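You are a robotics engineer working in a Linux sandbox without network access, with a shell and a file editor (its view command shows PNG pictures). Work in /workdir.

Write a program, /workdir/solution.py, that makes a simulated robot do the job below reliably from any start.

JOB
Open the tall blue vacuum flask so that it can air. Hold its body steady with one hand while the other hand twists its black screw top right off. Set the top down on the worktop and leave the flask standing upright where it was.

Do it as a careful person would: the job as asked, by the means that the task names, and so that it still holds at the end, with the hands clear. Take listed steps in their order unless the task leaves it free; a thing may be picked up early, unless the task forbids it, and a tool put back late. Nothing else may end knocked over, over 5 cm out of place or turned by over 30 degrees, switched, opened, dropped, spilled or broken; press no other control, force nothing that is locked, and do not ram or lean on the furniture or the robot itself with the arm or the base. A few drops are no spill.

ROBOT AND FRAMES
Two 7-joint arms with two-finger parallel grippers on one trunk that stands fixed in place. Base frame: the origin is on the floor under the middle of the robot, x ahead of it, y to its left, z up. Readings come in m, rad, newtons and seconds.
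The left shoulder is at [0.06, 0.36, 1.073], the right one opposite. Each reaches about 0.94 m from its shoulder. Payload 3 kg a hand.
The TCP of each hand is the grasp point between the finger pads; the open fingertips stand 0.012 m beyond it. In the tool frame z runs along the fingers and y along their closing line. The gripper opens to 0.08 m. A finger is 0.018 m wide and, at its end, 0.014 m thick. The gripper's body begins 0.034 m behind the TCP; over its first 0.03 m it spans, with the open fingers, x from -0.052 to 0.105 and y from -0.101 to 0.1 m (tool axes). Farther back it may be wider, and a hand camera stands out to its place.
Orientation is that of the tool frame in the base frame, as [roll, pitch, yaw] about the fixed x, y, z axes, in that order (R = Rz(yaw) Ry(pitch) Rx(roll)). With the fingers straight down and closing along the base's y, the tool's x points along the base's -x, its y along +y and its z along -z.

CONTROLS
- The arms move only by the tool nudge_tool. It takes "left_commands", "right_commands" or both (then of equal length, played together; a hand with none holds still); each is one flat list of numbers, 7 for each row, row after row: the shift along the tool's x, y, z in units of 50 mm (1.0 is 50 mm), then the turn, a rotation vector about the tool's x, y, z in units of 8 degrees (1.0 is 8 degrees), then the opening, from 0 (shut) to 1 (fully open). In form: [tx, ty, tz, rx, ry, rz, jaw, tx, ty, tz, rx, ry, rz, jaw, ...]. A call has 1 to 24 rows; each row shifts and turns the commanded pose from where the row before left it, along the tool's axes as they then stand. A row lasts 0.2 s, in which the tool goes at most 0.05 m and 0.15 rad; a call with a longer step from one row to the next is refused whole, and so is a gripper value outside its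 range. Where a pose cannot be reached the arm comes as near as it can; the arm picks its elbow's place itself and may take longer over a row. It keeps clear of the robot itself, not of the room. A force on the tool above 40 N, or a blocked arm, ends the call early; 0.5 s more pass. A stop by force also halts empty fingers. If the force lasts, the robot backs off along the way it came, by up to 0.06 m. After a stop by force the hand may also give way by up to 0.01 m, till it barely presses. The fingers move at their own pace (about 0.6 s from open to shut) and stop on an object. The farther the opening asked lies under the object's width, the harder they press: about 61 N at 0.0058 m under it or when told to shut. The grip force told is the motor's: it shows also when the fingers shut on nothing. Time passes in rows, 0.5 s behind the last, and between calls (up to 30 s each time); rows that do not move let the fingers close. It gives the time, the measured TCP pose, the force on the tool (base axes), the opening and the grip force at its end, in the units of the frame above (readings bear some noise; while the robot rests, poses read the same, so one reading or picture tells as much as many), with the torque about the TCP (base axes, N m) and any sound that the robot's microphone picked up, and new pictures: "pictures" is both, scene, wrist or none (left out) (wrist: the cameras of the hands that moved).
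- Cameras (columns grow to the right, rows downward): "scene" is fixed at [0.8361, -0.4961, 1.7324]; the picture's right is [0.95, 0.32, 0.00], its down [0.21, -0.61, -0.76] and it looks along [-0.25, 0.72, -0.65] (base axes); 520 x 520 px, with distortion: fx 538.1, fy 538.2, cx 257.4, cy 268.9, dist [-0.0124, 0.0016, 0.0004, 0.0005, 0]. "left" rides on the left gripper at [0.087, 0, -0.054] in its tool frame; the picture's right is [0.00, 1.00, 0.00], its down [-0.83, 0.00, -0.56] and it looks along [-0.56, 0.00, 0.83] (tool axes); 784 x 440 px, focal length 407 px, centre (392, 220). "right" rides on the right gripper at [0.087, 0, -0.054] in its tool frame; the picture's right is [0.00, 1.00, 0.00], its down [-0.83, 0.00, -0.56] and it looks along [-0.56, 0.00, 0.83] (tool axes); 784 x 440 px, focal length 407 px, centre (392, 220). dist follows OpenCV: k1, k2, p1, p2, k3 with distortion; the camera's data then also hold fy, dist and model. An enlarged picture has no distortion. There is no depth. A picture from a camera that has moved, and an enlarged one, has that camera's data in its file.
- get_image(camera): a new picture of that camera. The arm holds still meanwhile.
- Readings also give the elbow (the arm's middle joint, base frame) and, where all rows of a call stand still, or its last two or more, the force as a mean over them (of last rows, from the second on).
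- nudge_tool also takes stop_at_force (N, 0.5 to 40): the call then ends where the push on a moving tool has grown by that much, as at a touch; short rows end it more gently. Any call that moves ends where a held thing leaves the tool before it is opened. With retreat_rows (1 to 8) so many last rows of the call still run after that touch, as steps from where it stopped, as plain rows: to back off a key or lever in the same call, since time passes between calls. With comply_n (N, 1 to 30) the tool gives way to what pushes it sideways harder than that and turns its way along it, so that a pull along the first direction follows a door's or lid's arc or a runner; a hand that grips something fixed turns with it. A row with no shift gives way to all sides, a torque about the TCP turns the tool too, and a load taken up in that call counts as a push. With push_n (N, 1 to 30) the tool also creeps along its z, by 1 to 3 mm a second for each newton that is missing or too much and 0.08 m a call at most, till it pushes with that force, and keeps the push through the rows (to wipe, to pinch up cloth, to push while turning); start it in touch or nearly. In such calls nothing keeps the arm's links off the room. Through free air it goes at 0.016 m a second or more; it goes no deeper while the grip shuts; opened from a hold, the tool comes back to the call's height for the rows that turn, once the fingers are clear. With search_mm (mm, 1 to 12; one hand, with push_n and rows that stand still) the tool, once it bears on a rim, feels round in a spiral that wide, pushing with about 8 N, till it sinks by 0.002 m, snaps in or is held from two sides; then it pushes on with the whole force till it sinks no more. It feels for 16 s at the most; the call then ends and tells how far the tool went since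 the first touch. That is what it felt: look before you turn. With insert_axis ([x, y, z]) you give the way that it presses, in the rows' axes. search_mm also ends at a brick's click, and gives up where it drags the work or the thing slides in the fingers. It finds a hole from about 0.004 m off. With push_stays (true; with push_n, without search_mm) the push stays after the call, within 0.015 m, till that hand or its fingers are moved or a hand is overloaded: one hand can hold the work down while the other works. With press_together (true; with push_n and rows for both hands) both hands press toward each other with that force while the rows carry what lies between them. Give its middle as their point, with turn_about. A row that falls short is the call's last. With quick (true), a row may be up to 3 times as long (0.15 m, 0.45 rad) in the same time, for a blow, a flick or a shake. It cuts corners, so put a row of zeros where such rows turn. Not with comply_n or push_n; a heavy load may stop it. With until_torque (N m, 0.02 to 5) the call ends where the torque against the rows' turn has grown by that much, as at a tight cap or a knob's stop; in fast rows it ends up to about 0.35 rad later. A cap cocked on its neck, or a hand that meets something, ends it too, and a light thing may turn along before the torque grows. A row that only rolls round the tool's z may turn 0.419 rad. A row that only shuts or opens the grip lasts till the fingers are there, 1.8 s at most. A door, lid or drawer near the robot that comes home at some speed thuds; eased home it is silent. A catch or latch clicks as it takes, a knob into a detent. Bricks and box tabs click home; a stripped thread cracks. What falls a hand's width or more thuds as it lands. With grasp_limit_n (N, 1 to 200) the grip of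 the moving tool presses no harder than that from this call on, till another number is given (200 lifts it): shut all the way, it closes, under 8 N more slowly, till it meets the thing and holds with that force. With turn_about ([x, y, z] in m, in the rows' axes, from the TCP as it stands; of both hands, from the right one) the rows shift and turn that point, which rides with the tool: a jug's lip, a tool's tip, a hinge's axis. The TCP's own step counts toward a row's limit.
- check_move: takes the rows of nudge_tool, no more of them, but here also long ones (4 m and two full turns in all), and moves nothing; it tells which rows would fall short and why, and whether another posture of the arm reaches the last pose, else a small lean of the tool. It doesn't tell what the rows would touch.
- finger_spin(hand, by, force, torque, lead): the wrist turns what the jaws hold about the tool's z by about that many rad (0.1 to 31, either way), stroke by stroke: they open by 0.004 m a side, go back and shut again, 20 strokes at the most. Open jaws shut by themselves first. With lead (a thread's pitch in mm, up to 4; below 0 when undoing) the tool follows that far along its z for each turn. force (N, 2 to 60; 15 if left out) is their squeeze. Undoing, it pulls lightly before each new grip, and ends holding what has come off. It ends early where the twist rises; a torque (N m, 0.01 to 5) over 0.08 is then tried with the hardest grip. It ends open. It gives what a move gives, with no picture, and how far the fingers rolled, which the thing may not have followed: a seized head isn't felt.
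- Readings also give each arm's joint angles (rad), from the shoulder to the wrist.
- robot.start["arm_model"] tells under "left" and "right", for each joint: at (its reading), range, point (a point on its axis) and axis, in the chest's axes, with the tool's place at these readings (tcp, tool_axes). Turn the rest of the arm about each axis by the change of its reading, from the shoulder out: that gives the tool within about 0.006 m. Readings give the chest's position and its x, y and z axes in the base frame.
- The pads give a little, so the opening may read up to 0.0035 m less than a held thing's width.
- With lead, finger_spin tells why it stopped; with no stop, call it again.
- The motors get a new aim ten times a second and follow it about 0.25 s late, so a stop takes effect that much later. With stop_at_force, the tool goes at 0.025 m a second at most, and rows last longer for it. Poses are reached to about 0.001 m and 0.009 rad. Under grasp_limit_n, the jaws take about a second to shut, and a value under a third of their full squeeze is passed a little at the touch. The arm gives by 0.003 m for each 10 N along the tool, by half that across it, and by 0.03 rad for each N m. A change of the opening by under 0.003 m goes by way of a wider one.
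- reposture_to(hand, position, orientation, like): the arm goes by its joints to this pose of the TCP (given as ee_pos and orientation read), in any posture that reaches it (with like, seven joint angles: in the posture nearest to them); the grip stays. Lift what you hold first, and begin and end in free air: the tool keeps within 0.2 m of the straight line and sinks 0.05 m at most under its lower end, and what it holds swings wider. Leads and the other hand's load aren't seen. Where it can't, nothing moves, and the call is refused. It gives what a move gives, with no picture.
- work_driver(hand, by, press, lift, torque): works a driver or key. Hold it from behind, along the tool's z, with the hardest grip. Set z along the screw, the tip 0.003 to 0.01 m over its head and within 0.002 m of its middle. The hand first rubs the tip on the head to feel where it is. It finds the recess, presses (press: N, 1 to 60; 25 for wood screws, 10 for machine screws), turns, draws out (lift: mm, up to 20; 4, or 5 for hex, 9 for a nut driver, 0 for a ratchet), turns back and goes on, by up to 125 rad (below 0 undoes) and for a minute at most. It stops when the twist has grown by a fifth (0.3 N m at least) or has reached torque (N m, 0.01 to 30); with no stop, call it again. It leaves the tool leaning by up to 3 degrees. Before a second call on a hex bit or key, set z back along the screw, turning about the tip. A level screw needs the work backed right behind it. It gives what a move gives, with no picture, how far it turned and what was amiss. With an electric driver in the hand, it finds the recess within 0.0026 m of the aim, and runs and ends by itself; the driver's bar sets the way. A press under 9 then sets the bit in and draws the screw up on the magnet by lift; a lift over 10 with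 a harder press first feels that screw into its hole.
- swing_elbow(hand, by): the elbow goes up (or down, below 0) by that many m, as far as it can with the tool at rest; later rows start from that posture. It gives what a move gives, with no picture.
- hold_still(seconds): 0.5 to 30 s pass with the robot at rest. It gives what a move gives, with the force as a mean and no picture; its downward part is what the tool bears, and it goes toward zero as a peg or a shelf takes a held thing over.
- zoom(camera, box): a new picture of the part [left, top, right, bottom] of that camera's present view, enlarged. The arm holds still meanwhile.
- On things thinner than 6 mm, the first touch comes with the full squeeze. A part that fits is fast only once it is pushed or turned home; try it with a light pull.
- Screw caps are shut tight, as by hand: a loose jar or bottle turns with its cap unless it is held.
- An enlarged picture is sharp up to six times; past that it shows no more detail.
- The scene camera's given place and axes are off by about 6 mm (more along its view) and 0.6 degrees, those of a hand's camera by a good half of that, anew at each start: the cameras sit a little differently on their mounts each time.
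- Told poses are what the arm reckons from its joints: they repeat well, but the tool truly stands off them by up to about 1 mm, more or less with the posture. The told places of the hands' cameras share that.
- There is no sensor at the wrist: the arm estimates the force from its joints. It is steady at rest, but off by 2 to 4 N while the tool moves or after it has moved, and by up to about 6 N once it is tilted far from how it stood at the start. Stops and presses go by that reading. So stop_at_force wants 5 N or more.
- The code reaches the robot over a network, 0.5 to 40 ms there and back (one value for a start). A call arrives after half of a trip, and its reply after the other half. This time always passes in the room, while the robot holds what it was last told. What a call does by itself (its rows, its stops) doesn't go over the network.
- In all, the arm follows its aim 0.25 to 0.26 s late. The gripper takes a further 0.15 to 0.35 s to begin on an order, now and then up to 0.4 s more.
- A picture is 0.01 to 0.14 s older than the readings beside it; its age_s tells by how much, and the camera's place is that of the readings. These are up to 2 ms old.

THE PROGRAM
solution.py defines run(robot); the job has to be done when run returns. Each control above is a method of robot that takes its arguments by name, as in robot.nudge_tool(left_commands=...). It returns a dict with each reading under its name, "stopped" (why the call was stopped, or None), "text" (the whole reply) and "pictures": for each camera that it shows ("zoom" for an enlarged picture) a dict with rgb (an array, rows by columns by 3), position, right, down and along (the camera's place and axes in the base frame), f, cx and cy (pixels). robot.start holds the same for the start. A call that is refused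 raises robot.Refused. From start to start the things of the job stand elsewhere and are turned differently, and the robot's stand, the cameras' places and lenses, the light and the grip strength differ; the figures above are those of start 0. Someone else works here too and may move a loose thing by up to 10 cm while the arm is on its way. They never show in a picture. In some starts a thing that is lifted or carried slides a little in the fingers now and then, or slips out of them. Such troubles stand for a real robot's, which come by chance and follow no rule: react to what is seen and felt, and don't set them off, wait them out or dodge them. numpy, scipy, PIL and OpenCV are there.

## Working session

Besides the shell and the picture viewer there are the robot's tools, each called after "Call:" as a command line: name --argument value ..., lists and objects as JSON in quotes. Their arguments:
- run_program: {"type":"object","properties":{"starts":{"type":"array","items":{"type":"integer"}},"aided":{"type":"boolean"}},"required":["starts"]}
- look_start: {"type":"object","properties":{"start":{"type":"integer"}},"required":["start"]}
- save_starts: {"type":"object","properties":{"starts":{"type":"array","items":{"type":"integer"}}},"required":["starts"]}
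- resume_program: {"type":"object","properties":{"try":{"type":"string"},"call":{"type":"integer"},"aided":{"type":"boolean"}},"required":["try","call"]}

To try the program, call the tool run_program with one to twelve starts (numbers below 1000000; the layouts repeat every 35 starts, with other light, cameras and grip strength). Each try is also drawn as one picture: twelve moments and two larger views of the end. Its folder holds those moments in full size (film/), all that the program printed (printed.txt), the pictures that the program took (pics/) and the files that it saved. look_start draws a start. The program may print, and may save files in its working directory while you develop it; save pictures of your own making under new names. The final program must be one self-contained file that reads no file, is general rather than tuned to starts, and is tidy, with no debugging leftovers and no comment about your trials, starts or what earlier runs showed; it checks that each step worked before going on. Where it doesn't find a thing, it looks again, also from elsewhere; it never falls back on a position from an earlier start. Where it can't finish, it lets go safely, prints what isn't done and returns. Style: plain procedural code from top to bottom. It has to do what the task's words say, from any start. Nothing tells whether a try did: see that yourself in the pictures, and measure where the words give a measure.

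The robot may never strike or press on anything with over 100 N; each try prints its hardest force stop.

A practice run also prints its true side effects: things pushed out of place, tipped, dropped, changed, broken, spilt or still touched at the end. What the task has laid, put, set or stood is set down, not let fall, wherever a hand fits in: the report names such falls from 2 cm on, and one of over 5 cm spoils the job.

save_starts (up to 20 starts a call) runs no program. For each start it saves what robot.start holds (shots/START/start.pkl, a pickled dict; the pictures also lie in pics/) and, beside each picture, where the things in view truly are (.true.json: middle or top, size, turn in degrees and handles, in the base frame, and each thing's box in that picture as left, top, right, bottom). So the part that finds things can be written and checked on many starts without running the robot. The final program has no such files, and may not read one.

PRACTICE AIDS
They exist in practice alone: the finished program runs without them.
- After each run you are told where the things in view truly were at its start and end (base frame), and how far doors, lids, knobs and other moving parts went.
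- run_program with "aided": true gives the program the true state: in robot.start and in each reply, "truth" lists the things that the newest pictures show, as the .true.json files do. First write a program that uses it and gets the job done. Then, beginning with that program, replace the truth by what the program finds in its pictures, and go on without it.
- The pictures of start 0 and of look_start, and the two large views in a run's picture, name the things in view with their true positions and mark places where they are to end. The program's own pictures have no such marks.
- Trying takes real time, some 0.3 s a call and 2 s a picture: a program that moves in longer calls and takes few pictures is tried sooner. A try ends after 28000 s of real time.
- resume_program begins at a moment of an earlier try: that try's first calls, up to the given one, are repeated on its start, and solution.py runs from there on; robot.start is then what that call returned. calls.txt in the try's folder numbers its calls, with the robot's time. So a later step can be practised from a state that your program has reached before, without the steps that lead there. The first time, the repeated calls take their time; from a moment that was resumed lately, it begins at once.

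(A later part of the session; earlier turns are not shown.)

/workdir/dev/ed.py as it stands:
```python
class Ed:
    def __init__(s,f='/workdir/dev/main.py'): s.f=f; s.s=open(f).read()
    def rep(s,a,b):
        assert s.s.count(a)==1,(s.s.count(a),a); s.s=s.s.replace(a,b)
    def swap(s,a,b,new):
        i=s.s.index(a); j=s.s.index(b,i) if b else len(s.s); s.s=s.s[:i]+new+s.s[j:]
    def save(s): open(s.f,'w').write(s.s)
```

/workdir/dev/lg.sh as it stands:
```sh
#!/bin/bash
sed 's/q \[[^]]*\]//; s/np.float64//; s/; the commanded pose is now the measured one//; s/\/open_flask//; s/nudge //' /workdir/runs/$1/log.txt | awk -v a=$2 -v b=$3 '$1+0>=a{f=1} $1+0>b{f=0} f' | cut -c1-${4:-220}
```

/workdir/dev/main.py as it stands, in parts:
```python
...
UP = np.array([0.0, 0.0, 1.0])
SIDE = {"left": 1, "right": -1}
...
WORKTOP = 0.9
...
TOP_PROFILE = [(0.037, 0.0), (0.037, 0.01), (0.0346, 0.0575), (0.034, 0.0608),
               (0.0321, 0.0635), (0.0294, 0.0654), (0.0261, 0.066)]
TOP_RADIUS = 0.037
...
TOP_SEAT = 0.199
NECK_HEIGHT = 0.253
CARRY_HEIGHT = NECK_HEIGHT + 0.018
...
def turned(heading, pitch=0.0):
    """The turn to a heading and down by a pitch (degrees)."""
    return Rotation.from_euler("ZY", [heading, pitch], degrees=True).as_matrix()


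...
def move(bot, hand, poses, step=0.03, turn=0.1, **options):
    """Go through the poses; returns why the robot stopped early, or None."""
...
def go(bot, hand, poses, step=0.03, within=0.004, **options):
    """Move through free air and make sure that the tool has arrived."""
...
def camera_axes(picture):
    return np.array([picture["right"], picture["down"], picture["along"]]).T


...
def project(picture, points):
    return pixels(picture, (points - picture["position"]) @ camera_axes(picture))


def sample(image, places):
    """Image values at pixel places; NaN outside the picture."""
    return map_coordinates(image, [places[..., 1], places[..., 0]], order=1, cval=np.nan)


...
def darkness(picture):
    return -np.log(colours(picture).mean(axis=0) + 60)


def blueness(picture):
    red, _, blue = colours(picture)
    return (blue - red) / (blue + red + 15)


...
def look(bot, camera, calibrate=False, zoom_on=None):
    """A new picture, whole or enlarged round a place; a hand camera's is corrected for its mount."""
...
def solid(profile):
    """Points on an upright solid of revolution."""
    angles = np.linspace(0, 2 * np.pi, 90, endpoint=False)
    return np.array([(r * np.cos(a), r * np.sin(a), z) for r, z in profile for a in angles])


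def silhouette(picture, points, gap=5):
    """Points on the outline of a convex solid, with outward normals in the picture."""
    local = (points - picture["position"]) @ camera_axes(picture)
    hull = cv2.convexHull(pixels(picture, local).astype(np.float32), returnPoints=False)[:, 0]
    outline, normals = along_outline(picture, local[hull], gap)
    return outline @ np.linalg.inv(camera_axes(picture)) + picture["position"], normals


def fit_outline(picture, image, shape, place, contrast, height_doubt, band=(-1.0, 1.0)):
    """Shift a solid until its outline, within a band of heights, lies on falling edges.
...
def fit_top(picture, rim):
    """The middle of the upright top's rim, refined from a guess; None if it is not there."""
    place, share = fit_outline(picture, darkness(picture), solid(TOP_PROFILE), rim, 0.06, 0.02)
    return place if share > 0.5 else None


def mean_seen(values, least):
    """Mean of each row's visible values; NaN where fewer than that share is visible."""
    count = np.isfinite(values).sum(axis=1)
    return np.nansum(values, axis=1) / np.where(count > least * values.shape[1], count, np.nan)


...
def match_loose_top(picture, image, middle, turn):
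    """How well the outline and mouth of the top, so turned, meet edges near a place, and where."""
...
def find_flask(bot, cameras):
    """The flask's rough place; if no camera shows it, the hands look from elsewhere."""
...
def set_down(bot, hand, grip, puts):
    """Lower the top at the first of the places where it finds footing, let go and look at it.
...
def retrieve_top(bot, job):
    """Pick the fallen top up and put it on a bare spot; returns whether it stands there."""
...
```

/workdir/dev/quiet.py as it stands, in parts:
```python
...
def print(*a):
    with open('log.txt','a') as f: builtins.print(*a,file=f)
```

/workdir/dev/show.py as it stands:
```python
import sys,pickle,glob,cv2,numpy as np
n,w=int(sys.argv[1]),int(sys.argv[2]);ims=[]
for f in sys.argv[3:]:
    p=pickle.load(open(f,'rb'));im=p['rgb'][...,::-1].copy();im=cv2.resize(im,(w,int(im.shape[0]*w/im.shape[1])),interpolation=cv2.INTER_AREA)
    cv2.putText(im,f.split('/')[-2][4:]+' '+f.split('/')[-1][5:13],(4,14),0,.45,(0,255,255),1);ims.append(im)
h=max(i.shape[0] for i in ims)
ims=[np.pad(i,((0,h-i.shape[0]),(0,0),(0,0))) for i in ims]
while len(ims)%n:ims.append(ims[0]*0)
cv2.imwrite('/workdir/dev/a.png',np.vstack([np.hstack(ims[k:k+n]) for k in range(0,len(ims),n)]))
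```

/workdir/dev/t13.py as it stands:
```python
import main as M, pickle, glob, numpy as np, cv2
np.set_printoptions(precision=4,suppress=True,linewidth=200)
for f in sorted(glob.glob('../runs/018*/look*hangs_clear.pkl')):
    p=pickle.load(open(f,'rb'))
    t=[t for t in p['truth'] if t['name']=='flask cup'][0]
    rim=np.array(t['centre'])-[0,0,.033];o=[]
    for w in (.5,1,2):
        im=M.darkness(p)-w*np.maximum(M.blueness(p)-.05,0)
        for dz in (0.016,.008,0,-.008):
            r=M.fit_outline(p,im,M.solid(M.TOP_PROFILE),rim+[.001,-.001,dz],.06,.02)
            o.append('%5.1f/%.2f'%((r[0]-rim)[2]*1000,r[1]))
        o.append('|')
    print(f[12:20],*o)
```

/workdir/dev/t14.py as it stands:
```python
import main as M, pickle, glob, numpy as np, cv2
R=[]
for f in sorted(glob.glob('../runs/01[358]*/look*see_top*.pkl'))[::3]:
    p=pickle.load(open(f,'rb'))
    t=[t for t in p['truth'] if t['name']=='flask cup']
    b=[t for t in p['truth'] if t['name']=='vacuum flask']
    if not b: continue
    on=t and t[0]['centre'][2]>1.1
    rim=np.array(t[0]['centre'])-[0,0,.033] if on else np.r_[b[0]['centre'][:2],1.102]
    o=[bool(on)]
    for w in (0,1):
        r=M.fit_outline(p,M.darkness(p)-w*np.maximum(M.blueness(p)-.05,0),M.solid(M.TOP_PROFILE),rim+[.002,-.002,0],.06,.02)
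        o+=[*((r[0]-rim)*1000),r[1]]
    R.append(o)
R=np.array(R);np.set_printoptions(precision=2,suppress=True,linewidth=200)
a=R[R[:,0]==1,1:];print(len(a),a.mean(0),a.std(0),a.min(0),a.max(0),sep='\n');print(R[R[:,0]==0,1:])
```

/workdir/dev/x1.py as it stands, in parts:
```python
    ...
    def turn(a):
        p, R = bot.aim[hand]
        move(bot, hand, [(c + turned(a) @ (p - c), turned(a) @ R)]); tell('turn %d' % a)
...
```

```bash
cd /workdir && for d in runs/01[38]*; do echo -n "$d: "; grep -E "set_jaw/set_down/(open|retr)" $d/log.txt | sed 's/.*\] F.*XX//' | awk '{printf "%s ", $8}'; echo; done; ls runs/018_start16; grep -c . runs/018_start16/calls.txt; dev/lg.sh 018_start16 80 87 200;  dev/lg.sh 018_start16 122 131 200
```

```text
runs/013_start1: 1.1429] 
runs/013_start11: 1.0015] 
runs/013_start13: 1.0802] 
runs/013_start16: 1.1266] 
runs/013_start18: 1.0719] 
runs/013_start19: 1.0447] 
runs/013_start22: 1.045] 
runs/013_start26: 1.0447] 
runs/013_start27: 1.1362] 
runs/013_start9: 1.1219] 
runs/018_start1: 1.0338] 
runs/018_start13: 1.051] 
runs/018_start16: 1.0945] 1.0733] 1.0908] 
runs/018_start28: 1.0855] 1.0484] 1.0931] 
runs/018_start29: 1.1514] 1.0526] 
runs/018_start30: 1.2203] 1.061] 1.0281] 
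runs/018_start31: 1.0938] 1.0748] 
runs/018_start32: 1.084] 
runs/018_start33: 1.0314] 1.0777] 1.0493] 
runs/018_start34: 1.0987] 1.1003] 1.0681] 
calls.txt
film
film.png
log.txt
look_01_left_find_flask.pkl
look_02_left_hold_flask.pkl
look_03_left_close_in_on_body.pkl
look_04_left_close_in_on_body.pkl
look_05_left_close_in_on_body.pkl
look_06_left_close_in_on_body.pkl
look_07_right_choose_spots.pkl
look_08_right_choose_spots.pkl
look_09_right_see_top_on_neck.pkl
look_10_right_see_top_on_neck.pkl
look_11_right_see_top_on_neck.pkl
look_12_right_see_top_on_neck.pkl
look_13_right_see_top_on_neck.pkl
look_14_right_see_top_on_neck.pkl
look_15_right_see_top_on_neck.pkl
look_16_right_see_top_on_neck.pkl
look_17_right_hangs_clear.pkl
look_18_right_see_top_on_neck.pkl
look_19_right_see_top_on_neck.pkl
look_20_right_see_top_on_neck.pkl
look_21_left_find_fallen_top.pkl
look_22_right_find_fallen_top.pkl
look_23_right_inspect_find.pkl
look_24_right_inspect_find.pkl
look_25_right_retrieve_top.pkl
look_26_right_retrieve_top.pkl
look_27_left_find_fallen_top.pkl
look_28_right_find_fallen_top.pkl
look_29_right_inspect_find.pkl
look_30_right_inspect_find.pkl
look_31_right_retrieve_top.pkl
look_32_right_retrieve_top.pkl
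look_33_left_find_fallen_top.pkl
look_34_right_find_fallen_top.pkl
look_35_right_inspect_find.pkl
look_36_right_inspect_find.pkl
look_37_right_retrieve_top.pkl
look_38_right_retrieve_top.pkl
look_39_right_set_down.pkl
look_40_left_find_flask.pkl
look_41_right_find_flask.pkl
pics
printed.txt
solution.py
205
80 r pull_top/unscrew_top 123.9 [0.7924, -0.2052, 1.1563] F [-0.4, -0.3, -0.2] w 0.0716 
81 r pull_top/unscrew_top 127.2 [0.7915, -0.2055, 1.2177] F [0.8, 0.7, 0.4] w 0.0716 
82 look right hangs_clear [([0.794, -0.207, 1.027], 58.0, 0), ([0.793, -0.206, 1.202], 75.0, 1)]
  = fit_outline (array([ 0.7933, -0.2049, 1.1694]), (0.7906976744186046)) 
  = fit_outline (array([ 0.7933, -0.2049, 1.1693]), (0.7558139534883721)) 
  = fit_outline (array([ 0.7933, -0.2049, 1.1691]), (0.7931034482758621)) 
  = fit_outline (array([ 0.7944, -0.2049, 1.1553]), (0.344)) 
  = fit_outline (array([ 0.7944, -0.2049, 1.1553]), (0.336)) 
83 r set_down 130.1 [0.814, -0.3762, 1.0939] F [0.8, 0.5, 0.3] w 0.0716 
84 r set_down 131.6 [0.814, -0.3761, 1.0944] F [0.3, 1.5, 0.3] w 0.0716 
85 r set_jaw/set_down 132.8 [0.8148, -0.3767, 1.0945] F [1.6, 1.2, 0.1] w 0.08  heard: thud
86 r set_down 134.3 [0.8141, -0.3782, 1.143] F [1.2, 0.7, -0.6] w 0.08 
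87 r set_jaw/let_go 135.0 [0.814, -0.3778, 1.1431] F [1.3, 0.5, 0.7] w 0.08 
122 look right retrieve_top [([0.793, -0.208, 1.026], 58.0, 0), ([0.81, -0.41, 0.933], 71.0, 0)]
  = fit_loose_top (array([ 0.8103, -0.41 , 0.933 ]), array([[1., 0., 0.], [0., 1., 0.], [0., 0., 1.]])) [0.99]
123 r retrieve_top 197.5 [0.7821, -0.4092, 0.996] F [1.4, 0.4, 0.0] w 0.08 
124 look right retrieve_top [([0.793, -0.208, 1.026], 58.0, 0), ([0.81, -0.41, 0.933], 71.0, 0)]
  = fit_loose_top (array([ 0.8103, -0.41 , 0.933 ]), array([[1., 0., 0.], [0., 1., 0.], [0., 0., 1.]])) [0.99]
125 r retrieve_top 200.5 [0.8103, -0.4095, 0.9487] F [0.5, -1.0, -0.1] w 0.08 
126 r set_jaw/retrieve_top 202.1 [0.8098, -0.4093, 0.9483] F [0.4, 0.0, 1.5] w 0.0724 
127 r retrieve_top 203.4 [0.8099, -0.41, 0.9974] F [1.2, 0.1, 0.2] w 0.0724 
128 r set_down/retrieve_top 205.0 [0.8143, -0.3768, 1.0729] F [0.5, -0.5, -0.1] w 0.0724 
129 r set_down/retrieve_top 206.7 [0.8145, -0.3767, 1.0734] F [1.5, 2.1, -0.9] w 0.0724 
130 r set_jaw/set_down/retrieve_top 207.8 [0.8147, -0.3773, 1.0733] F [0.5, 1.5, 0.2] w 0.08  heard: thud
131 r set_down/retrieve_top 209.7 [0.8134, -0.3773, 1.1238] F [1.9, -1.4, -0.1] w 0.08 
```

```bash
cd /workdir && cat > solution.py <<'EOF'
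def run(robot):
    robot.hold_still(seconds=5)
EOF
```

```text
(no output)
```

Call:
resume_program --try "018_start16" --call 165

```text
start 16: the program ran to its end; ended at 280 s after 1 calls; force stops 0; side effects: flask/cap was dropped, not set down; picture: runs/019_start16/film.png
truly, at the start (base frame, m): vacuum flask middle [0.794, -0.208, 1.026], turned 57.0 degrees
truly, at the end (base frame, m): vacuum flask middle [0.793, -0.208, 1.026], turned 58.0 degrees; flask cup middle [0.773, -0.531, 0.937], turned 7.0 degrees; dish brush middle [0.94, -0.229, 0.92], turned -90.0 degrees
truly, parts that move: pan cupboard drawer slides from 0 (shut) to 595 (open) mm: 0 at the start, 0 to 0 on the way, 0 at the end; store cupboard drawer slides from 0 (shut) to 595 (open) mm: 0 at the start, 0 to 0 on the way, 0 at the end
```

Call:
resume_program --try "018_start16" --call 87

```text
start 16: the program ran to its end; ended at 141 s after 1 calls; force stops 0; side effects: flask is still touched; picture: runs/020_start16/film.png
truly, at the start (base frame, m): vacuum flask middle [0.794, -0.208, 1.026], turned 57.0 degrees
truly, at the end (base frame, m): vacuum flask middle [0.793, -0.207, 1.027], turned 58.0 degrees; dish brush middle [0.94, -0.23, 0.92], turned -90.0 degrees; flask cup middle [0.81, -0.41, 0.933], turned 71.0 degrees; pan cupboard drawer middle [0.95, -0.133, 0.777], slid to 0.0 (shut 0.0, open 0.595); mug middle [1.01, -0.02, 0.947], turned -120.0 degrees; teaspoon middle [0.97, 0.14, 0.907], turned -80.0 degrees; cereal bowl middle [1.165, -0.1, 0.934], turned -90.0 degrees; dish cloth middle [1.111, -0.531, 0.914], its own corners [[1.072, -0.5, 0.901], [1.028, -0.575, 0.902], [1.194, -0.602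, 0.901], [1.203, -0.432, 0.904]], 29% lying open; side plate middle [1.185, -0.31, 0.91], turned -90.0 degrees
truly, parts that move: pan cupboard drawer slides from 0 (shut) to 595 (open) mm: 0 at the start, 0 to 0 on the way, 0 at the end
```

```bash
cd /workdir/dev && cat > t15.py <<'EOF'
import main as M, pickle, glob, numpy as np, cv2, sys
np.set_printoptions(precision=4,suppress=True,linewidth=200)
ims=[]
def show(f,mid,turn):
    p=pickle.load(open(f,'rb'))
    print(f[8:],[(t['centre'],t['yaw'],t['tilt']) for t in p['truth'] if t['name']=='flask cup'])
    s,m=M.match_loose_top(p,M.darkness(p),np.array(mid),turn);print('  ',round(s,2),m)
    im=p['rgb'].copy()
    for prof in (M.TOP_PROFILE,[(M.MOUTH_RADIUS,0)]):
      sh=(M.solid(prof)-M.TOP_HEIGHT/2*M.UP)@turn.T
      for q,c in ((np.r_[mid[:2],m[2]],(0,255,0)),(m,(255,0,0))):
        for x in M.project(p,M.silhouette(p,sh+q)[0]): cv2.circle(im,(int(x[0]),int(x[1])),1,c,-1)
    ims.append(cv2.resize(im,(int(im.shape[1]*400/im.shape[0]),400)))
g=lambda s:sorted(glob.glob('../runs/'+s))
for f in g('018_start31/look*inspect*')[2:4]+g('018_start31/look*retrieve*')[2:3]: show(f,[.923,-.303],M.turned(72,90))
for f in g('018_start1/look*inspect*')[:2]+g('018_start1/look*retrieve*')[:1]: show(f,[.726,.355],M.turned(102,90))
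cv2.imwrite('a.png',np.vstack([np.hstack(ims[:3]),np.hstack(ims[3:])])[...,::-1])
EOF
python3 t15.py
```

```text
018_start31/look_29_right_inspect_find.pkl [([0.915, -0.298, 0.937], 72.0, 90)]
   0.76 [ 0.9227 -0.3033  0.937 ]
018_start31/look_30_right_inspect_find.pkl [([0.915, -0.298, 0.937], 72.0, 90)]
   0.44 [ 0.922  -0.3016  0.937 ]
018_start31/look_31_right_retrieve_top.pkl [([0.915, -0.298, 0.937], 72.0, 90)]
   0.23 [ 0.913 -0.298  0.937]
018_start1/look_23_left_inspect_find.pkl [([0.722, 0.353, 0.937], -78.0, 90)]
   0.67 [0.726  0.3553 0.937 ]
018_start1/look_24_left_inspect_find.pkl [([0.722, 0.353, 0.937], -78.0, 90)]
   0.46 [0.7256 0.3592 0.937 ]
018_start1/look_25_left_retrieve_top.pkl [([0.722, 0.353, 0.937], -78.0, 90)]
   0.33 [0.723  0.3543 0.937 ]
```

View /workdir/dev/a.png

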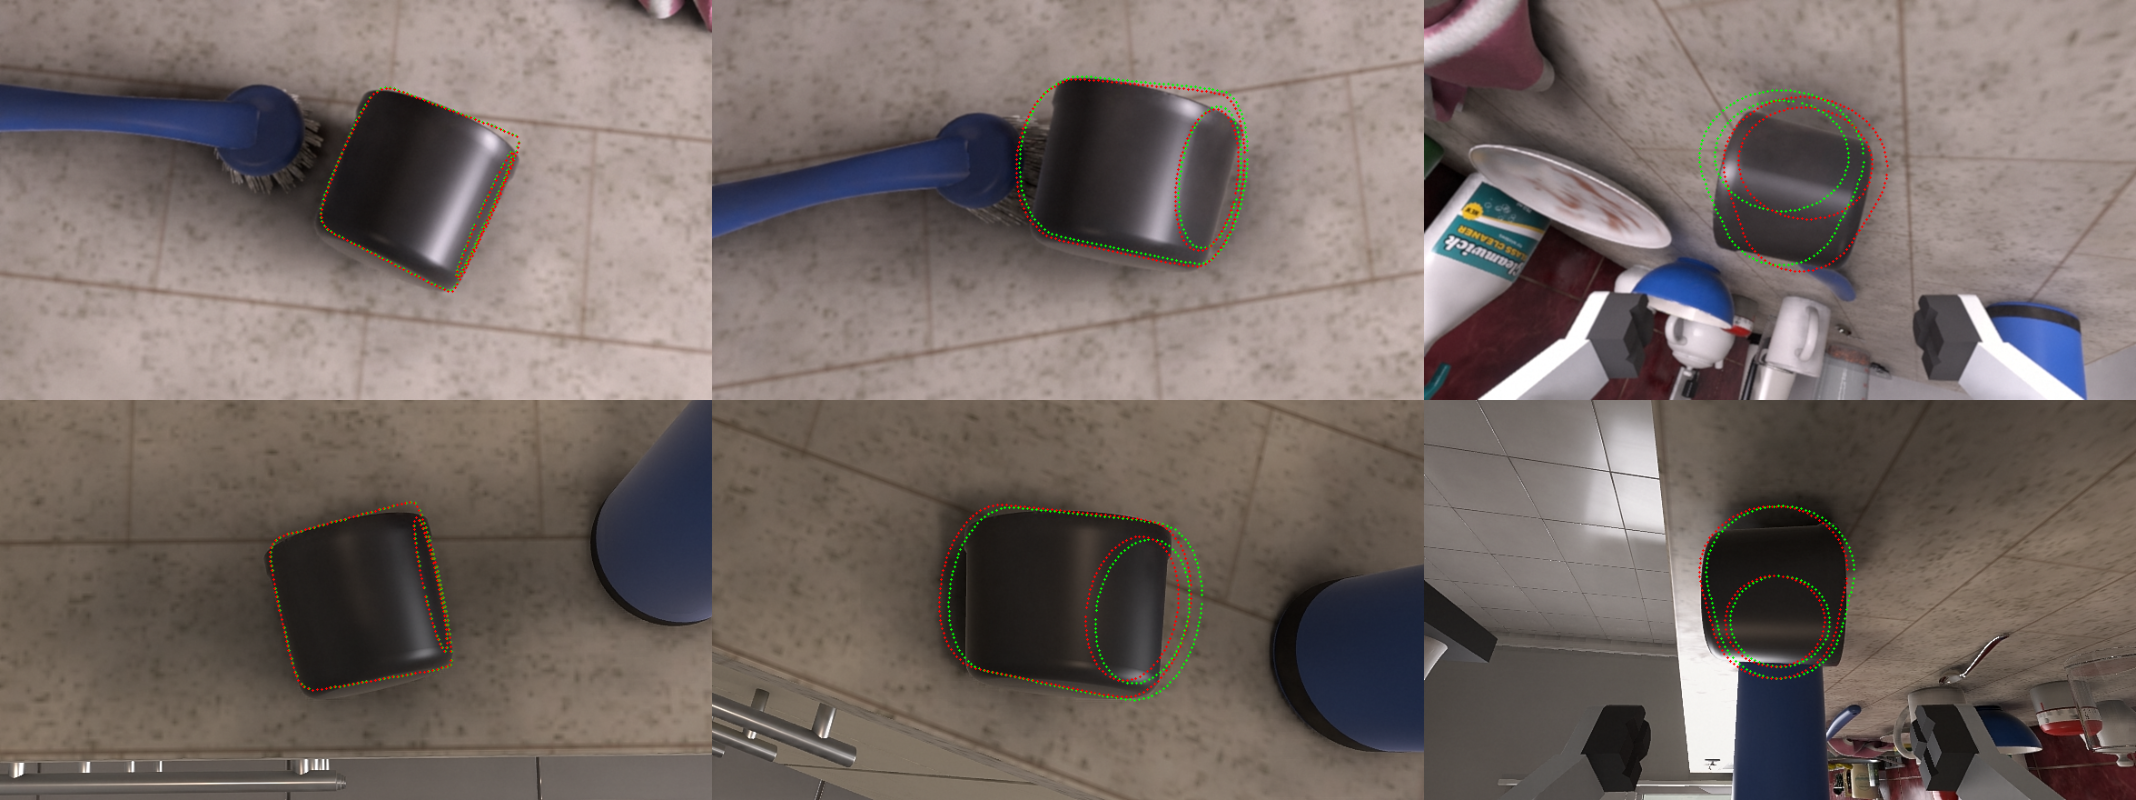

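```bash
cd /workdir/dev && cat > t16.py <<'EOF'
import main as M, pickle, glob, numpy as np, cv2, sys
from multiprocessing import Pool
np.set_printoptions(precision=3,suppress=True,linewidth=200)
pairs=[];seen=set()
for d in sorted(glob.glob('../runs/018*')+glob.glob('../runs/02[1-9]*')):
    fs=sorted(glob.glob(d+'/look*inspect*'))
    for a,b in zip(fs[::2],fs[1::2]):
        p=pickle.load(open(a,'rb'));k=(d,tuple(np.round(p['position'],2)))
        if k not in seen: seen.add(k);pairs.append((a,b))
def one(ab):
    P=[pickle.load(open(f,'rb')) for f in ab]
    t=[t for t in P[0]['truth'] if t['name']=='flask cup' and t['centre'][2]>.9]
    p=P[0];ray=M.camera_axes(p)@np.r_[(np.array(p['rgb'].shape[1::-1])/2-[p['cx'],p['cy']])/p['f'],1]
    place=p['position']+ray*(.937-p['position'][2])/ray[2]
    turns=[M.turned(0),M.turned(0,180)]+[M.turned(h,90) for h in range(0,360,6)];names=['up','inv']+list(range(0,360,6))
    I=[M.darkness(p) for p in P];R=[]
    for n,T in zip(names,turns):
        s,m=zip(*(M.match_loose_top(p,i,place,T) for p,i in zip(P,I)))
        R.append((np.mean(s)-10*np.linalg.norm(m[0]-m[1]),n,s,m[0]))
    R.sort(key=lambda r:-r[0]);o=[]
    for r in R:
        if all(isinstance(r[1],str) or isinstance(q[1],str) or abs((r[1]-q[1]+180)%360-180)>30 for q in o):o.append(r)
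    return '%s %s '%(ab[0][8:27],(t[0]['yaw'],t[0]['tilt']) if t else None)+' '.join('%s:%.2f(%.2f %.2f e%.0f)'%(r[1],r[0],*r[2],1000*np.linalg.norm(r[3]-t[0]['centre']) if t else 0) for r in o[:3])
with Pool(8) as pool:
    for l in pool.map(one,pairs):print(l)
EOF
nproc; time python3 t16.py
```

```text
2
018_start1/look_23_ (-78.0, 90) 102:0.53(0.67 0.47 e5) 6:0.51(0.53 0.52 e6) 282:0.48(0.68 0.37 e5)
018_start1/look_29_ (121.0, 90) 210:0.53(0.52 0.62 e3) 30:0.52(0.59 0.55 e5) 300:0.46(0.63 0.35 e4)
018_start1/look_35_ (121.0, 90) 210:0.60(0.50 0.75 e2) 30:0.56(0.53 0.63 e3) 300:0.46(0.69 0.35 e5)
018_start13/look_23 (87.0, 180) inv:0.58(0.63 0.57 e1) 150:0.34(0.35 0.35 e11) up:0.32(0.46 0.42 e12)
018_start13/look_31 (87.0, 180) inv:0.39(0.40 0.56 e10) up:0.33(0.47 0.41 e11) 150:0.33(0.35 0.34 e11)
018_start16/look_23 (71.0, 0) up:0.88(0.92 0.88 e3) inv:0.41(0.48 0.39 e7) 12:0.37(0.40 0.38 e6)
018_start16/look_29 (-91.0, 90) 0:0.67(0.74 0.68 e2) 186:0.56(0.60 0.58 e5) up:0.36(0.44 0.38 e4)
018_start16/look_35 (7.0, 90) 96:0.87(0.95 0.83 e2) 276:0.59(0.74 0.55 e1) 12:0.45(0.61 0.42 e3)
018_start28/look_23 (-177.0, 0) up:0.85(0.82 0.91 e2) 300:0.39(0.29 0.57 e7) 138:0.39(0.34 0.53 e7)
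018_start28/look_29 (159.0, 0) up:0.88(0.88 0.93 e2) 348:0.39(0.42 0.40 e6) 144:0.38(0.36 0.50 e8)
018_start28/look_35 (-141.0, 90) 306:0.67(0.67 0.68 e3) 126:0.50(0.55 0.55 e4) up:0.44(0.37 0.61 e6)
018_start29/look_23 (-159.0, 0) up:0.89(0.90 0.91 e2) 240:0.41(0.40 0.53 e8) 336:0.39(0.41 0.40 e7)
018_start29/look_31 None 96:0.11(0.18 0.18 e0) 270:0.08(0.14 0.16 e0) 0:0.05(0.14 0.14 e0)
018_start29/look_37 None 180:0.13(0.27 0.31 e0) 270:0.12(0.37 0.28 e0) 6:0.09(0.24 0.26 e0)
018_start29/look_43 None 90:0.10(0.16 0.13 e0) 270:0.07(0.14 0.16 e0) 162:0.06(0.08 0.10 e0)
018_start29/look_55 None 90:0.08(0.22 0.12 e0) 12:0.05(0.08 0.10 e0) 276:0.03(0.14 0.12 e0)
018_start30/look_26 (-86.0, 0) up:0.88(0.93 0.86 e4) 0:0.39(0.44 0.36 e6) inv:0.39(0.45 0.40 e8)
018_start30/look_32 (-72.0, 0) up:0.94(0.96 0.94 e3) 48:0.39(0.37 0.50 e6) 192:0.39(0.42 0.41 e9)
018_start31/look_23 (0.0, 90) 90:0.86(0.95 0.82 e5) 276:0.57(0.67 0.60 e4) 0:0.47(0.57 0.41 e8)
018_start31/look_29 (72.0, 90) 156:0.45(0.44 0.46 e5) 72:0.35(0.55 0.44 e16) 342:0.31(0.44 0.39 e21)
018_start32/look_23 None 282:0.09(0.16 0.14 e0) 66:0.04(0.09 0.07 e0) 330:0.01(0.12 0.11 e0)
018_start33/look_23 (-94.0, 0) up:0.90(0.86 0.94 e1) 300:0.39(0.29 0.55 e8) 348:0.37(0.38 0.37 e6)
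018_start33/look_29 (-106.0, 0) up:0.88(0.86 0.91 e1) 6:0.39(0.46 0.37 e4) 300:0.35(0.30 0.53 e6)
018_start33/look_35 (-102.0, 90) 348:0.61(0.61 0.66 e1) 174:0.53(0.55 0.56 e5) up:0.36(0.39 0.45 e5)
018_start34/look_23 (-104.0, 0) up:0.87(0.82 0.93 e2) 348:0.39(0.40 0.40 e6) inv:0.37(0.47 0.37 e7)
018_start34/look_29 (-84.0, 0) up:0.88(0.83 0.93 e2) inv:0.38(0.47 0.35 e7) 300:0.38(0.31 0.54 e10)
018_start34/look_35 (-84.0, 90) 186:0.51(0.72 0.51 e2) 96:0.49(0.65 0.36 e3) 276:0.42(0.61 0.30 e3)
018_start34/look_41 (-17.0, 90) 72:0.71(0.80 0.67 e2) 252:0.51(0.55 0.52 e3) 348:0.35(0.54 0.34 e5)
018_start34/look_47 (168.0, 90) 78:0.69(0.74 0.68 e3) 264:0.53(0.56 0.53 e4) 162:0.36(0.49 0.41 e9)
018_start34/look_53 (-105.0, 90) 168:0.48(0.52 0.48 e1) 348:0.44(0.60 0.39 e6) 258:0.44(0.63 0.32 e4)
real	0m42.190s
user	1m21.103s
sys	0m2.150s
```

```bash
cd /workdir/dev && cat > e22.py <<'EOF'
from ed import Ed
e = Ed()
e.rep('''def along_outline(''', '''def blackness(picture):
    """High on the top: dark, and neither blue like the flask nor warm like a shadow on the worktop."""
    blue = blueness(picture)
    return darkness(picture) - 0.7 * np.maximum(blue - 0.05, 0) + WARM * np.clip(blue, -0.2, 0.02)


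WARM, WIDTH, STREAK, SOFT = 0, 0.0, 0, 0.12
def along_outline(''')
e.rep("width = max(2.0, step * picture", "width = max(2.0, max(step, WIDTH) * picture")
e.rep("np.tanh(contrast / 0.12)", "np.tanh(contrast / SOFT)")
e.rep('''    return scores.max(), middle
''', '''    side = solid([(TOP_RADIUS - 0.001, 0.0)]) @ turn.T
    side = middle + side[side @ sight < -0.45 * TOP_RADIUS * np.linalg.norm(sight)]
    lines = sample(image, project(picture, side[:, None] + np.outer(np.linspace(-0.025, 0.02, 6), turn[:, 2])))
    uneven = np.nan_to_num(np.tanh(lines.std(axis=1) / 0.1)).sum() / max(len(lines), 1)
    return scores.max() - STREAK * uneven, middle
''')
e.save()
EOF
python3 e22.py; cat > t17.py <<'EOF'
import main as M, pickle, glob, numpy as np, cv2, sys
from multiprocessing import Pool
cv2.setNumThreads(1)
pairs=[];seen=set()
for d in sorted(glob.glob('../runs/018*')+glob.glob('../runs/02[1-9]*')):
    fs=sorted(glob.glob(d+'/look*inspect*'))
    for a,b in zip(fs[::2],fs[1::2]):
        p=pickle.load(open(a,'rb'));k=(d,tuple(np.round(p['position'],2)))
        t=[t for t in p['truth'] if t['name']=='flask cup' and t['centre'][2]>.9]
        if k not in seen and t and t[0]['tilt']>45: seen.add(k);pairs.append((a,b))
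def one(job):
    ab,par=job;M.WARM,M.WIDTH,M.STREAK,M.SOFT=par
    P=[pickle.load(open(f,'rb')) for f in ab]
    t=[t for t in P[0]['truth'] if t['name']=='flask cup'][0]
    place=np.array(t['centre'])+[.005,-.005,0];y=t['yaw']
    turns=[M.turned(y+h,90) for h in (90,270,0,180)]+[M.turned(0),M.turned(0,180)]
    I=[M.blackness(p) for p in P];R=[]
    for T in turns:
        s,m=zip(*(M.match_loose_top(p,i,place,T) for p,i in zip(P,I)))
        R.append(np.mean(s)-10*np.linalg.norm(m[0]-m[1]))
    if t['tilt']>150: return R[5],R[5]-max(R[:5]),0
    return max(R[:2]),max(R[:2])-max(R[2:]),R[0]-R[1]
np.set_printoptions(precision=2,suppress=True,linewidth=220,sign=' ',floatmode='fixed')
with Pool(2) as pool:
    for par in eval(sys.argv[1]):
        print(par);print(np.array(pool.map(one,[(p,par) for p in pairs])).T)
EOF
OMP_NUM_THREADS=1 python3 t17.py "[(0,0,0,.12),(1.5,0,0,.12),(3,0,0,.12),(1.5,.0012,0,.12),(1.5,0,0,.06),(1.5,0,.3,.08)]"
```

```text
(0, 0, 0, 0.12)
[[ 0.38  0.53  0.65  0.40  0.39  0.69  0.86  0.68  0.79  0.50  0.62  0.52  0.73  0.68  0.50]
 [-0.15  0.08  0.15  0.08  0.06  0.33  0.45  0.24  0.35 -0.09  0.26  0.03  0.39  0.37  0.06]
 [-0.03  0.01  0.07  0.00  0.00  0.19  0.26  0.18  0.24  0.05  0.16 -0.15  0.20 -0.17 -0.09]]
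(1.5, 0, 0, 0.12)
[[ 0.40  0.56  0.70  0.67  0.46  0.74  0.87  0.73  0.81  0.58  0.67  0.54  0.75  0.69  0.52]
 [-0.17  0.08  0.19  0.36  0.16  0.35  0.44  0.29  0.33 -0.03  0.28  0.01  0.41  0.35  0.06]
 [ 0.01 -0.02  0.09  0.00  0.00  0.22  0.26  0.25  0.23  0.07  0.19 -0.10  0.22 -0.18 -0.09]]
(3, 0, 0, 0.12)
[[ 0.63  0.60  0.74  0.72  0.73  0.77  0.88  0.76  0.82  0.63  0.68  0.55  0.76  0.70  0.56]
 [ 0.03  0.10  0.20  0.38  0.37  0.33  0.43  0.28  0.33  0.00  0.29 -0.01  0.42  0.36  0.09]
 [-0.20  0.01  0.10  0.00  0.00  0.24  0.25  0.26  0.21  0.08  0.22 -0.09  0.22 -0.19 -0.13]]
(1.5, 0.0012, 0, 0.12)
[[ 0.54  0.65  0.78  0.69  0.52  0.81  0.92  0.80  0.89  0.67  0.73  0.65  0.83  0.79  0.58]
 [-0.13  0.09  0.15  0.33  0.09  0.32  0.39  0.25  0.34 -0.01  0.23  0.02  0.41  0.35  0.03]
 [-0.03 -0.00  0.09  0.00  0.00  0.19  0.22  0.22  0.23  0.04  0.16 -0.10  0.19 -0.23 -0.05]]
(1.5, 0, 0, 0.06)
[[ 0.62  0.72  0.81  0.55  0.54  0.84  0.93  0.83  0.91  0.71  0.73  0.70  0.86  0.81  0.66]
 [-0.10  0.10  0.15  0.12  0.16  0.32  0.38  0.27  0.33 -0.02  0.21  0.03  0.39  0.34  0.13]
 [-0.03 -0.02  0.08  0.00  0.00  0.19  0.21  0.22  0.21  0.03  0.11 -0.15  0.20 -0.19 -0.09]]
(1.5, 0, 0.3, 0.08)
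[[ 0.45  0.55  0.68  0.45  0.44  0.71  0.85  0.66  0.81  0.52  0.60  0.55  0.77  0.71  0.52]
 [-0.01  0.21  0.31  0.18  0.19  0.37  0.49  0.26  0.42  0.13  0.24  0.22  0.49  0.43  0.18]
 [-0.03 -0.02  0.08  0.00  0.00  0.21  0.24  0.23  0.22  0.00  0.15 -0.11  0.21 -0.19 -0.09]]
```

```bash
cd /workdir/dev && OMP_NUM_THREADS=1 python3 t17.py "[(3,0,.3,.1),(3,0,.5,.1),(5,0,.4,.12),(4,0.0009,.4,.1)]"; cd ..; python3 dev/show.py 6 300 runs/018_start34/look_{35,36,47,48,53,54}* runs/018_start1/look_{23,24,29,30,35,36}*
```

```text
(3, 0, 0.3, 0.1)
[[ 0.57  0.49  0.67  0.66  0.67  0.69  0.81  0.65  0.77  0.58  0.58  0.49  0.72  0.66  0.47]
 [ 0.14  0.19  0.32  0.41  0.29  0.33  0.47  0.25  0.39  0.21  0.26  0.17  0.48  0.42  0.17]
 [-0.21 -0.01  0.10  0.00  0.00  0.21  0.23  0.26  0.20  0.10  0.21 -0.10  0.21 -0.18 -0.11]]
(3, 0, 0.5, 0.1)
[[ 0.51  0.39  0.60  0.60  0.61  0.61  0.76  0.55  0.71  0.51  0.50  0.41  0.68  0.61  0.39]
 [ 0.22  0.20  0.40  0.42  0.29  0.34  0.50  0.23  0.43  0.29  0.25  0.24  0.52  0.47  0.16]
 [-0.21 -0.01  0.11  0.00  0.00  0.21  0.23  0.25  0.20  0.10  0.22 -0.10  0.22 -0.18 -0.10]]
(5, 0, 0.4, 0.12)
[[ 0.51  0.39  0.61  0.62  0.63  0.63  0.73  0.55  0.70  0.52  0.45  0.38  0.63  0.55  0.37]
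 [ 0.19  0.16  0.36  0.32  0.30  0.32  0.43  0.23  0.39  0.25  0.20  0.17  0.46  0.39  0.13]
 [-0.04  0.01  0.11  0.00  0.00  0.26  0.23  0.28  0.21  0.12  0.20 -0.08  0.23 -0.20 -0.12]]
(4, 0.0009, 0.4, 0.1)
[[ 0.58  0.46  0.66  0.64  0.65  0.67  0.77  0.61  0.74  0.57  0.52  0.46  0.70  0.62  0.45]
 [ 0.20  0.20  0.36  0.31  0.31  0.31  0.44  0.23  0.39  0.27  0.22  0.20  0.47  0.42  0.15]
 [-0.23  0.01  0.11  0.00  0.00  0.23  0.20  0.26  0.20  0.10  0.20 -0.09  0.22 -0.24 -0.12]]
```

View /workdir/dev/a.png

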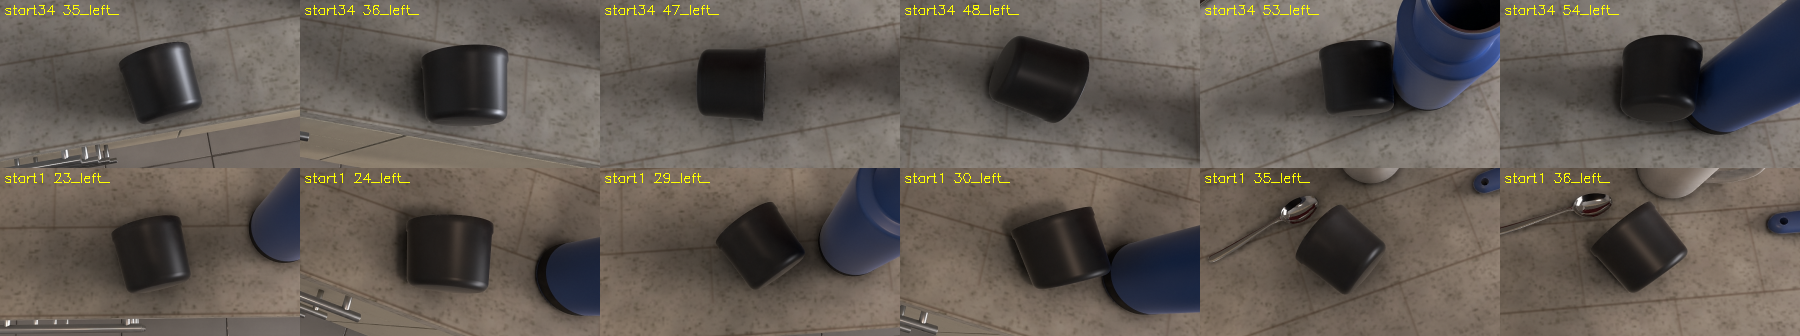

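```bash
cd /workdir/dev && sed -i 's/for w in (0,1):/for w in (0,3):\n        M.WARM=w/; s/M.darkness(p)-w\*np.maximum(M.blueness(p)-.05,0)/M.blackness(p)/; s/print(R\[R\[:,0\]==0,1:\])/b=R[R[:,0]==0,1:];print(b[b[:,3]>.45,2].max(),b[b[:,7]>.45,6].max())/' t14.py && python3 t14.py; sed -i 's/for w in (.5,1,2):/for w in (0,3):\n        M.WARM=w/; s/M.darkness(p)-w\*np.maximum(M.blueness(p)-.05,0)/M.blackness(p)/' t13.py; python3 t13.py
```

```text
83
[-0.11  0.19 -0.52  0.93 -0.14  0.24 -0.55  0.9 ]
[0.43 0.8  0.68 0.07 0.42 0.8  0.74 0.1 ]
[-1.1  -1.68 -2.25  0.73 -1.11 -1.63 -2.42  0.65]
[1.06 1.6  1.32 1.   0.85 1.67 1.34 1.  ]
-28.395608510688675 -29.056564692137464
start1/l   4.4/0.85   4.3/0.85   3.9/0.85   3.6/0.89 |  -2.5/0.67 -28.4/0.21 -28.2/0.19 -28.9/0.24 |
start13/  -0.6/0.78  -0.6/0.84  -0.7/0.78  -0.8/0.75 | -13.6/0.37 -16.8/0.33 -31.0/0.37 -31.2/0.34 |
start16/  -0.2/0.84  -0.3/0.79  -0.6/0.79  -0.7/0.80 |  -1.8/0.72  -1.8/0.73  -2.1/0.77  -2.4/0.76 |
start28/  -1.7/0.82  -1.7/0.78  -1.7/0.80  -2.0/0.78 |  -3.3/0.67  -2.9/0.70  -3.0/0.67  -3.2/0.67 |
start29/  -0.6/0.79  -0.6/0.78  -0.7/0.78  -0.7/0.78 |  -3.7/0.72  -3.8/0.71  -3.9/0.66 -25.5/0.28 |
start30/   7.0/0.76   6.9/0.75   7.0/0.74   0.3/0.42 |   6.9/0.76   6.9/0.66   6.8/0.67  -0.1/0.37 |
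start30/  -1.0/0.65  -1.0/0.65  -1.0/0.65  -1.1/0.69 |  -1.2/0.68  -1.3/0.72  -1.5/0.70  -1.7/0.71 |
start31/ -11.5/0.38 -11.4/0.37  -3.4/0.62  -4.3/0.65 | -12.3/0.36 -18.3/0.27 -12.2/0.33 -12.6/0.35 |
start32/ -12.1/0.39  -2.6/0.62  -3.3/0.58  -3.5/0.61 | -11.9/0.49  -3.8/0.56  -3.9/0.55  -4.5/0.49 |
start33/  -0.7/0.70  -0.6/0.69  -0.8/0.69  -0.9/0.69 | -14.9/0.34 -21.7/0.28 -23.1/0.31 -15.3/0.40 |
start34/  -0.5/0.85  -0.5/0.85  -0.5/0.84  -0.5/0.82 |  -0.6/0.85  -0.6/0.86  -0.6/0.85  -0.6/0.85 |
```

```bash
cd /workdir/dev && cat > e23.py <<'EOF'
from ed import Ed
e = Ed()
e.swap("def blackness(", "def along_outline(", '''def blackness(picture):
    return darkness(picture) - 0.7 * np.maximum(blueness(picture) - 0.05, 0)


''')
e.rep("max(step, WIDTH)", "step")
e.rep("contrast / SOFT", "contrast / 0.1")
e.swap("    side = solid([(TOP_RADIUS - 0.001, 0.0)])", "def find_flask(", '''    return scores.max() - 0.3 * unevenness(picture, image, middle, turn), middle


def unevenness(picture, image, middle, turn):
    """How much the shade of the top's side changes along the supposed axis; on the true one, little."""
    sight = middle - picture["position"]
    ring = solid([(TOP_RADIUS - 0.001, 0.0)]) @ turn.T
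    ring = middle + ring[ring @ sight < -0.45 * TOP_RADIUS * np.linalg.norm(sight)]
    lines = ring[:, None] + np.outer(np.linspace(-0.025, 0.02, 6), turn[:, 2])
    changes = np.tanh(sample(image, project(picture, lines)).std(axis=1) / 0.1)
    return np.nansum(changes) / max(len(changes), 1)


def fit_loose_top(pictures, middle, turns):
    """The middle and turn with which the top rests on the worktop; None if it is not there."""
    images = [blackness(picture) + 3 * np.clip(blueness(picture), -0.2, 0.02)
              for picture in pictures]
    fits = []
    for turn in turns:
        scores, middles = zip(*(match_loose_top(picture, image, middle, turn)
                                for picture, image in zip(pictures, images)))
        discord = np.linalg.norm(middles[0] - middles[-1])
        fits.append((np.mean(scores) - 10 * discord, middles[0], turn))
    score, middle, turn = max(fits, key=lambda fit: fit[0])
    return (middle, turn) if score > 0.28 else None


''')
e.swap("def fit_top(", "def mean_seen(", '''def fit_top(picture, guesses):
    """The middle of the upright top's rim, refined from guesses; None if it is not there."""
    image, shape = blackness(picture), solid(TOP_PROFILE)
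    fits = [fit_outline(picture, image, shape, guess, 0.06, 0.02) for guess in guesses]
    place, share = max(fits, key=lambda fit: fit[1])
    return place if share > 0.5 else None


''')
e.rep('''    rim = fit_top(look(bot, job.twister), job.rim)
    if rim is None or np.linalg.norm(rim - job.foot - (TOP_SEAT + 0.008) * UP) > 0.025:''',
'''    rim = fit_top(look(bot, job.twister), [job.rim])
    if rim is None or np.linalg.norm(rim - job.foot - (TOP_SEAT + 0.011) * UP) > 0.025:''')
e.swap("    picture = look(bot, job.twister)\n    image, shape = darkness", "def set_down(", '''    guesses = [np.r_[job.rim[:2], WORKTOP + CARRY_HEIGHT - sag] for sag in np.arange(5) * 0.008]
    rim = fit_top(look(bot, job.twister), guesses)
    return rim is None or rim[2] > WORKTOP + NECK_HEIGHT + 0.005


''')
e.rep('''            go(bot, hand, [(parked[0] + [ahead, outward * SIDE[hand], 0.0], parked[1])])
''', '''            move(bot, hand, [(parked[0] + [ahead, outward * SIDE[hand], 0.0], parked[1])])
''')
e.save()
EOF
python3 e23.py; cat > t18.py <<'EOF'
import main as M, pickle, glob, numpy as np, cv2, sys
for f in sorted(glob.glob('../runs/01[38]*/look*retrieve_top.pkl')+glob.glob('../runs/01[38]*/look*set_down.pkl')):
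    p=pickle.load(open(f,'rb'))
    t=[t for t in p['truth'] if t['name']=='flask cup']
    if not t: continue
    t=t[0];im=M.blackness(p)+3*np.clip(M.blueness(p),-.2,.02)
    T=[M.turned(0,t['tilt']//90*90)] if t['tilt']<9 or t['tilt']>170 else [M.turned(t['yaw']+h,90) for h in (90,270)]
    s,m=max((M.match_loose_top(p,im,np.array(t['centre'])+.003,x) for x in T),key=lambda x:x[0])
    print('%d:%.2f/%.0f'%(t['tilt'],s,1000*np.linalg.norm(m-t['centre'])),end=' ')
EOF
python3 t18.py; sed -i 's/I=\[M.darkness(p) for p in P\]/I=[M.blackness(p)+3*np.clip(M.blueness(p),-.2,.02) for p in P]/; s/Pool(8)/Pool(2)/' t16.py; OMP_NUM_THREADS=1 python3 t16.py | grep -v " 0) up" | sed 's/([0-9. -]* e/(e/g'
```

```text
180:0.42/0 180:0.18/8 180:0.39/9 180:0.22/8 180:0.42/1 0:1.00/1 0:1.00/1 0:1.00/1 90:0.74/7 90:0.77/7 90:0.72/7 90:0.73/7 90:0.73/7 0:1.00/1 0:0.96/1 0:0.99/1 0:0.99/1 0:1.00/1 0:1.00/0 0:1.00/0 0:1.00/0 0:1.00/0 0:1.00/0 0:1.00/0 90:0.51/0 90:0.71/0 180:0.46/1 180:0.92/0 180:0.91/0 180:0.97/1 180:0.95/1 180:0.98/1 0:0.99/1 90:0.43/7 90:0.52/5 90:0.62/2 90:0.53/2 0:1.00/0 0:1.00/1 90:0.60/4 90:0.56/3 90:0.81/2 90:0.78/1 0:0.89/1 0:1.00/1 0:1.00/1 0:1.00/1 0:0.99/1 90:0.59/1 90:0.79/1 180:0.57/1 0:1.00/1 0:1.00/1 0:1.00/1 0:1.00/1 0:1.00/1 0:1.00/0 0:1.00/2 90:0.76/0 90:0.97/1 90:0.87/2 90:0.87/1 90:0.87/1 0:1.00/1 0:1.00/0 0:0.99/0 0:0.99/0 90:0.70/0 90:0.81/1 180:0.51/1 0:1.00/1 0:1.00/1 0:1.00/1 0:1.00/1 90:0.90/2 90:0.99/1 90:0.77/1 90:0.83/1 90:0.75/1 90:0.84/1 018_start1/look_23_ (-78.0, 90) 12:0.54(e3) 102:0.43(e4) 192:0.39(e0)
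018_start1/look_29_ (121.0, 90) 210:0.48(e3) 30:0.48(e4) 300:0.31(e4)
018_start1/look_35_ (121.0, 90) 210:0.63(e1) 30:0.56(e3) 300:0.35(e5)
018_start13/look_23 (87.0, 180) inv:0.65(e1) up:0.24(e13) 228:0.15(e4)
018_start13/look_31 (87.0, 180) inv:0.66(e2) up:0.39(e6) 132:0.17(e9)
018_start16/look_29 (-91.0, 90) 0:0.64(e2) 174:0.50(e5) up:0.36(e4)
018_start16/look_35 (7.0, 90) 96:0.82(e2) 276:0.58(e1) 192:0.39(e6)
018_start28/look_35 (-141.0, 90) 306:0.60(e2) 132:0.42(e4) up:0.39(e7)
018_start29/look_31 None up:-0.04(e0) 96:-0.06(e0) 288:-0.10(e0)
018_start29/look_37 None 270:0.10(e0) 180:0.09(e0) 6:0.02(e0)
018_start29/look_43 None 96:-0.11(e0) 270:-0.14(e0) inv:-0.15(e0)
018_start29/look_55 None 78:-0.07(e0) 264:-0.10(e0) 168:-0.15(e0)
018_start31/look_23 (0.0, 90) 90:0.79(e5) 270:0.56(e6) up:0.38(e5)
018_start31/look_29 (72.0, 90) 162:0.58(e5) 342:0.21(e20) up:0.18(e17)
018_start32/look_23 None 282:-0.00(e0) 96:-0.02(e0) 324:-0.13(e0)
018_start33/look_35 (-102.0, 90) 348:0.58(e1) 174:0.42(e5) up:0.32(e4)
018_start34/look_35 (-84.0, 90) 186:0.49(e1) 6:0.35(e2) 96:0.32(e4)
018_start34/look_41 (-17.0, 90) 72:0.71(e2) 258:0.49(e3) up:0.25(e6)
018_start34/look_47 (168.0, 90) 78:0.66(e2) 258:0.47(e6) up:0.23(e6)
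018_start34/look_53 (-105.0, 90) 168:0.44(e1) 348:0.43(e6) up:0.31(e4)
```

```bash
cd /workdir && cat > dev/x3.py <<'EOF'


# ======== development: pretend that the flask was moved on the way, and that the top slid
FAKE = dict(n=0, body=0, slid=0, off=None)
_search, _fit_body, _hangs = search_flask, fit_body, hangs_clear
def search_flask(picture):
    foot = _search(picture)
    if foot is None: return None
    if FAKE['off'] is None:
        rng = np.random.default_rng(int(foot[0] * 1e4 + abs(foot[1]) * 1e6))
        a = rng.uniform(np.pi / 2, 3 * np.pi / 2)
        FAKE.update(off=rng.uniform(0.02, 0.1) * np.r_[np.cos(a), np.sin(a), 0], stage=rng.integers(1, 5))
        print('fake', FAKE)
    FAKE['n'] += 1
    return foot + FAKE['off'] * (FAKE['n'] <= min(2, FAKE['stage']))
def fit_body(picture, foot):
    FAKE['body'] += 1
    return foot if FAKE['body'] <= FAKE['stage'] - 2 else _fit_body(picture, foot)
def hangs_clear(bot, job):
    FAKE['slid'] += 1
    return FAKE['slid'] > 1 and _hangs(bot, job)
EOF
cat dev/main.py dev/x3.py dev/wrap.py > solution.py
```

```text
(no output)
```

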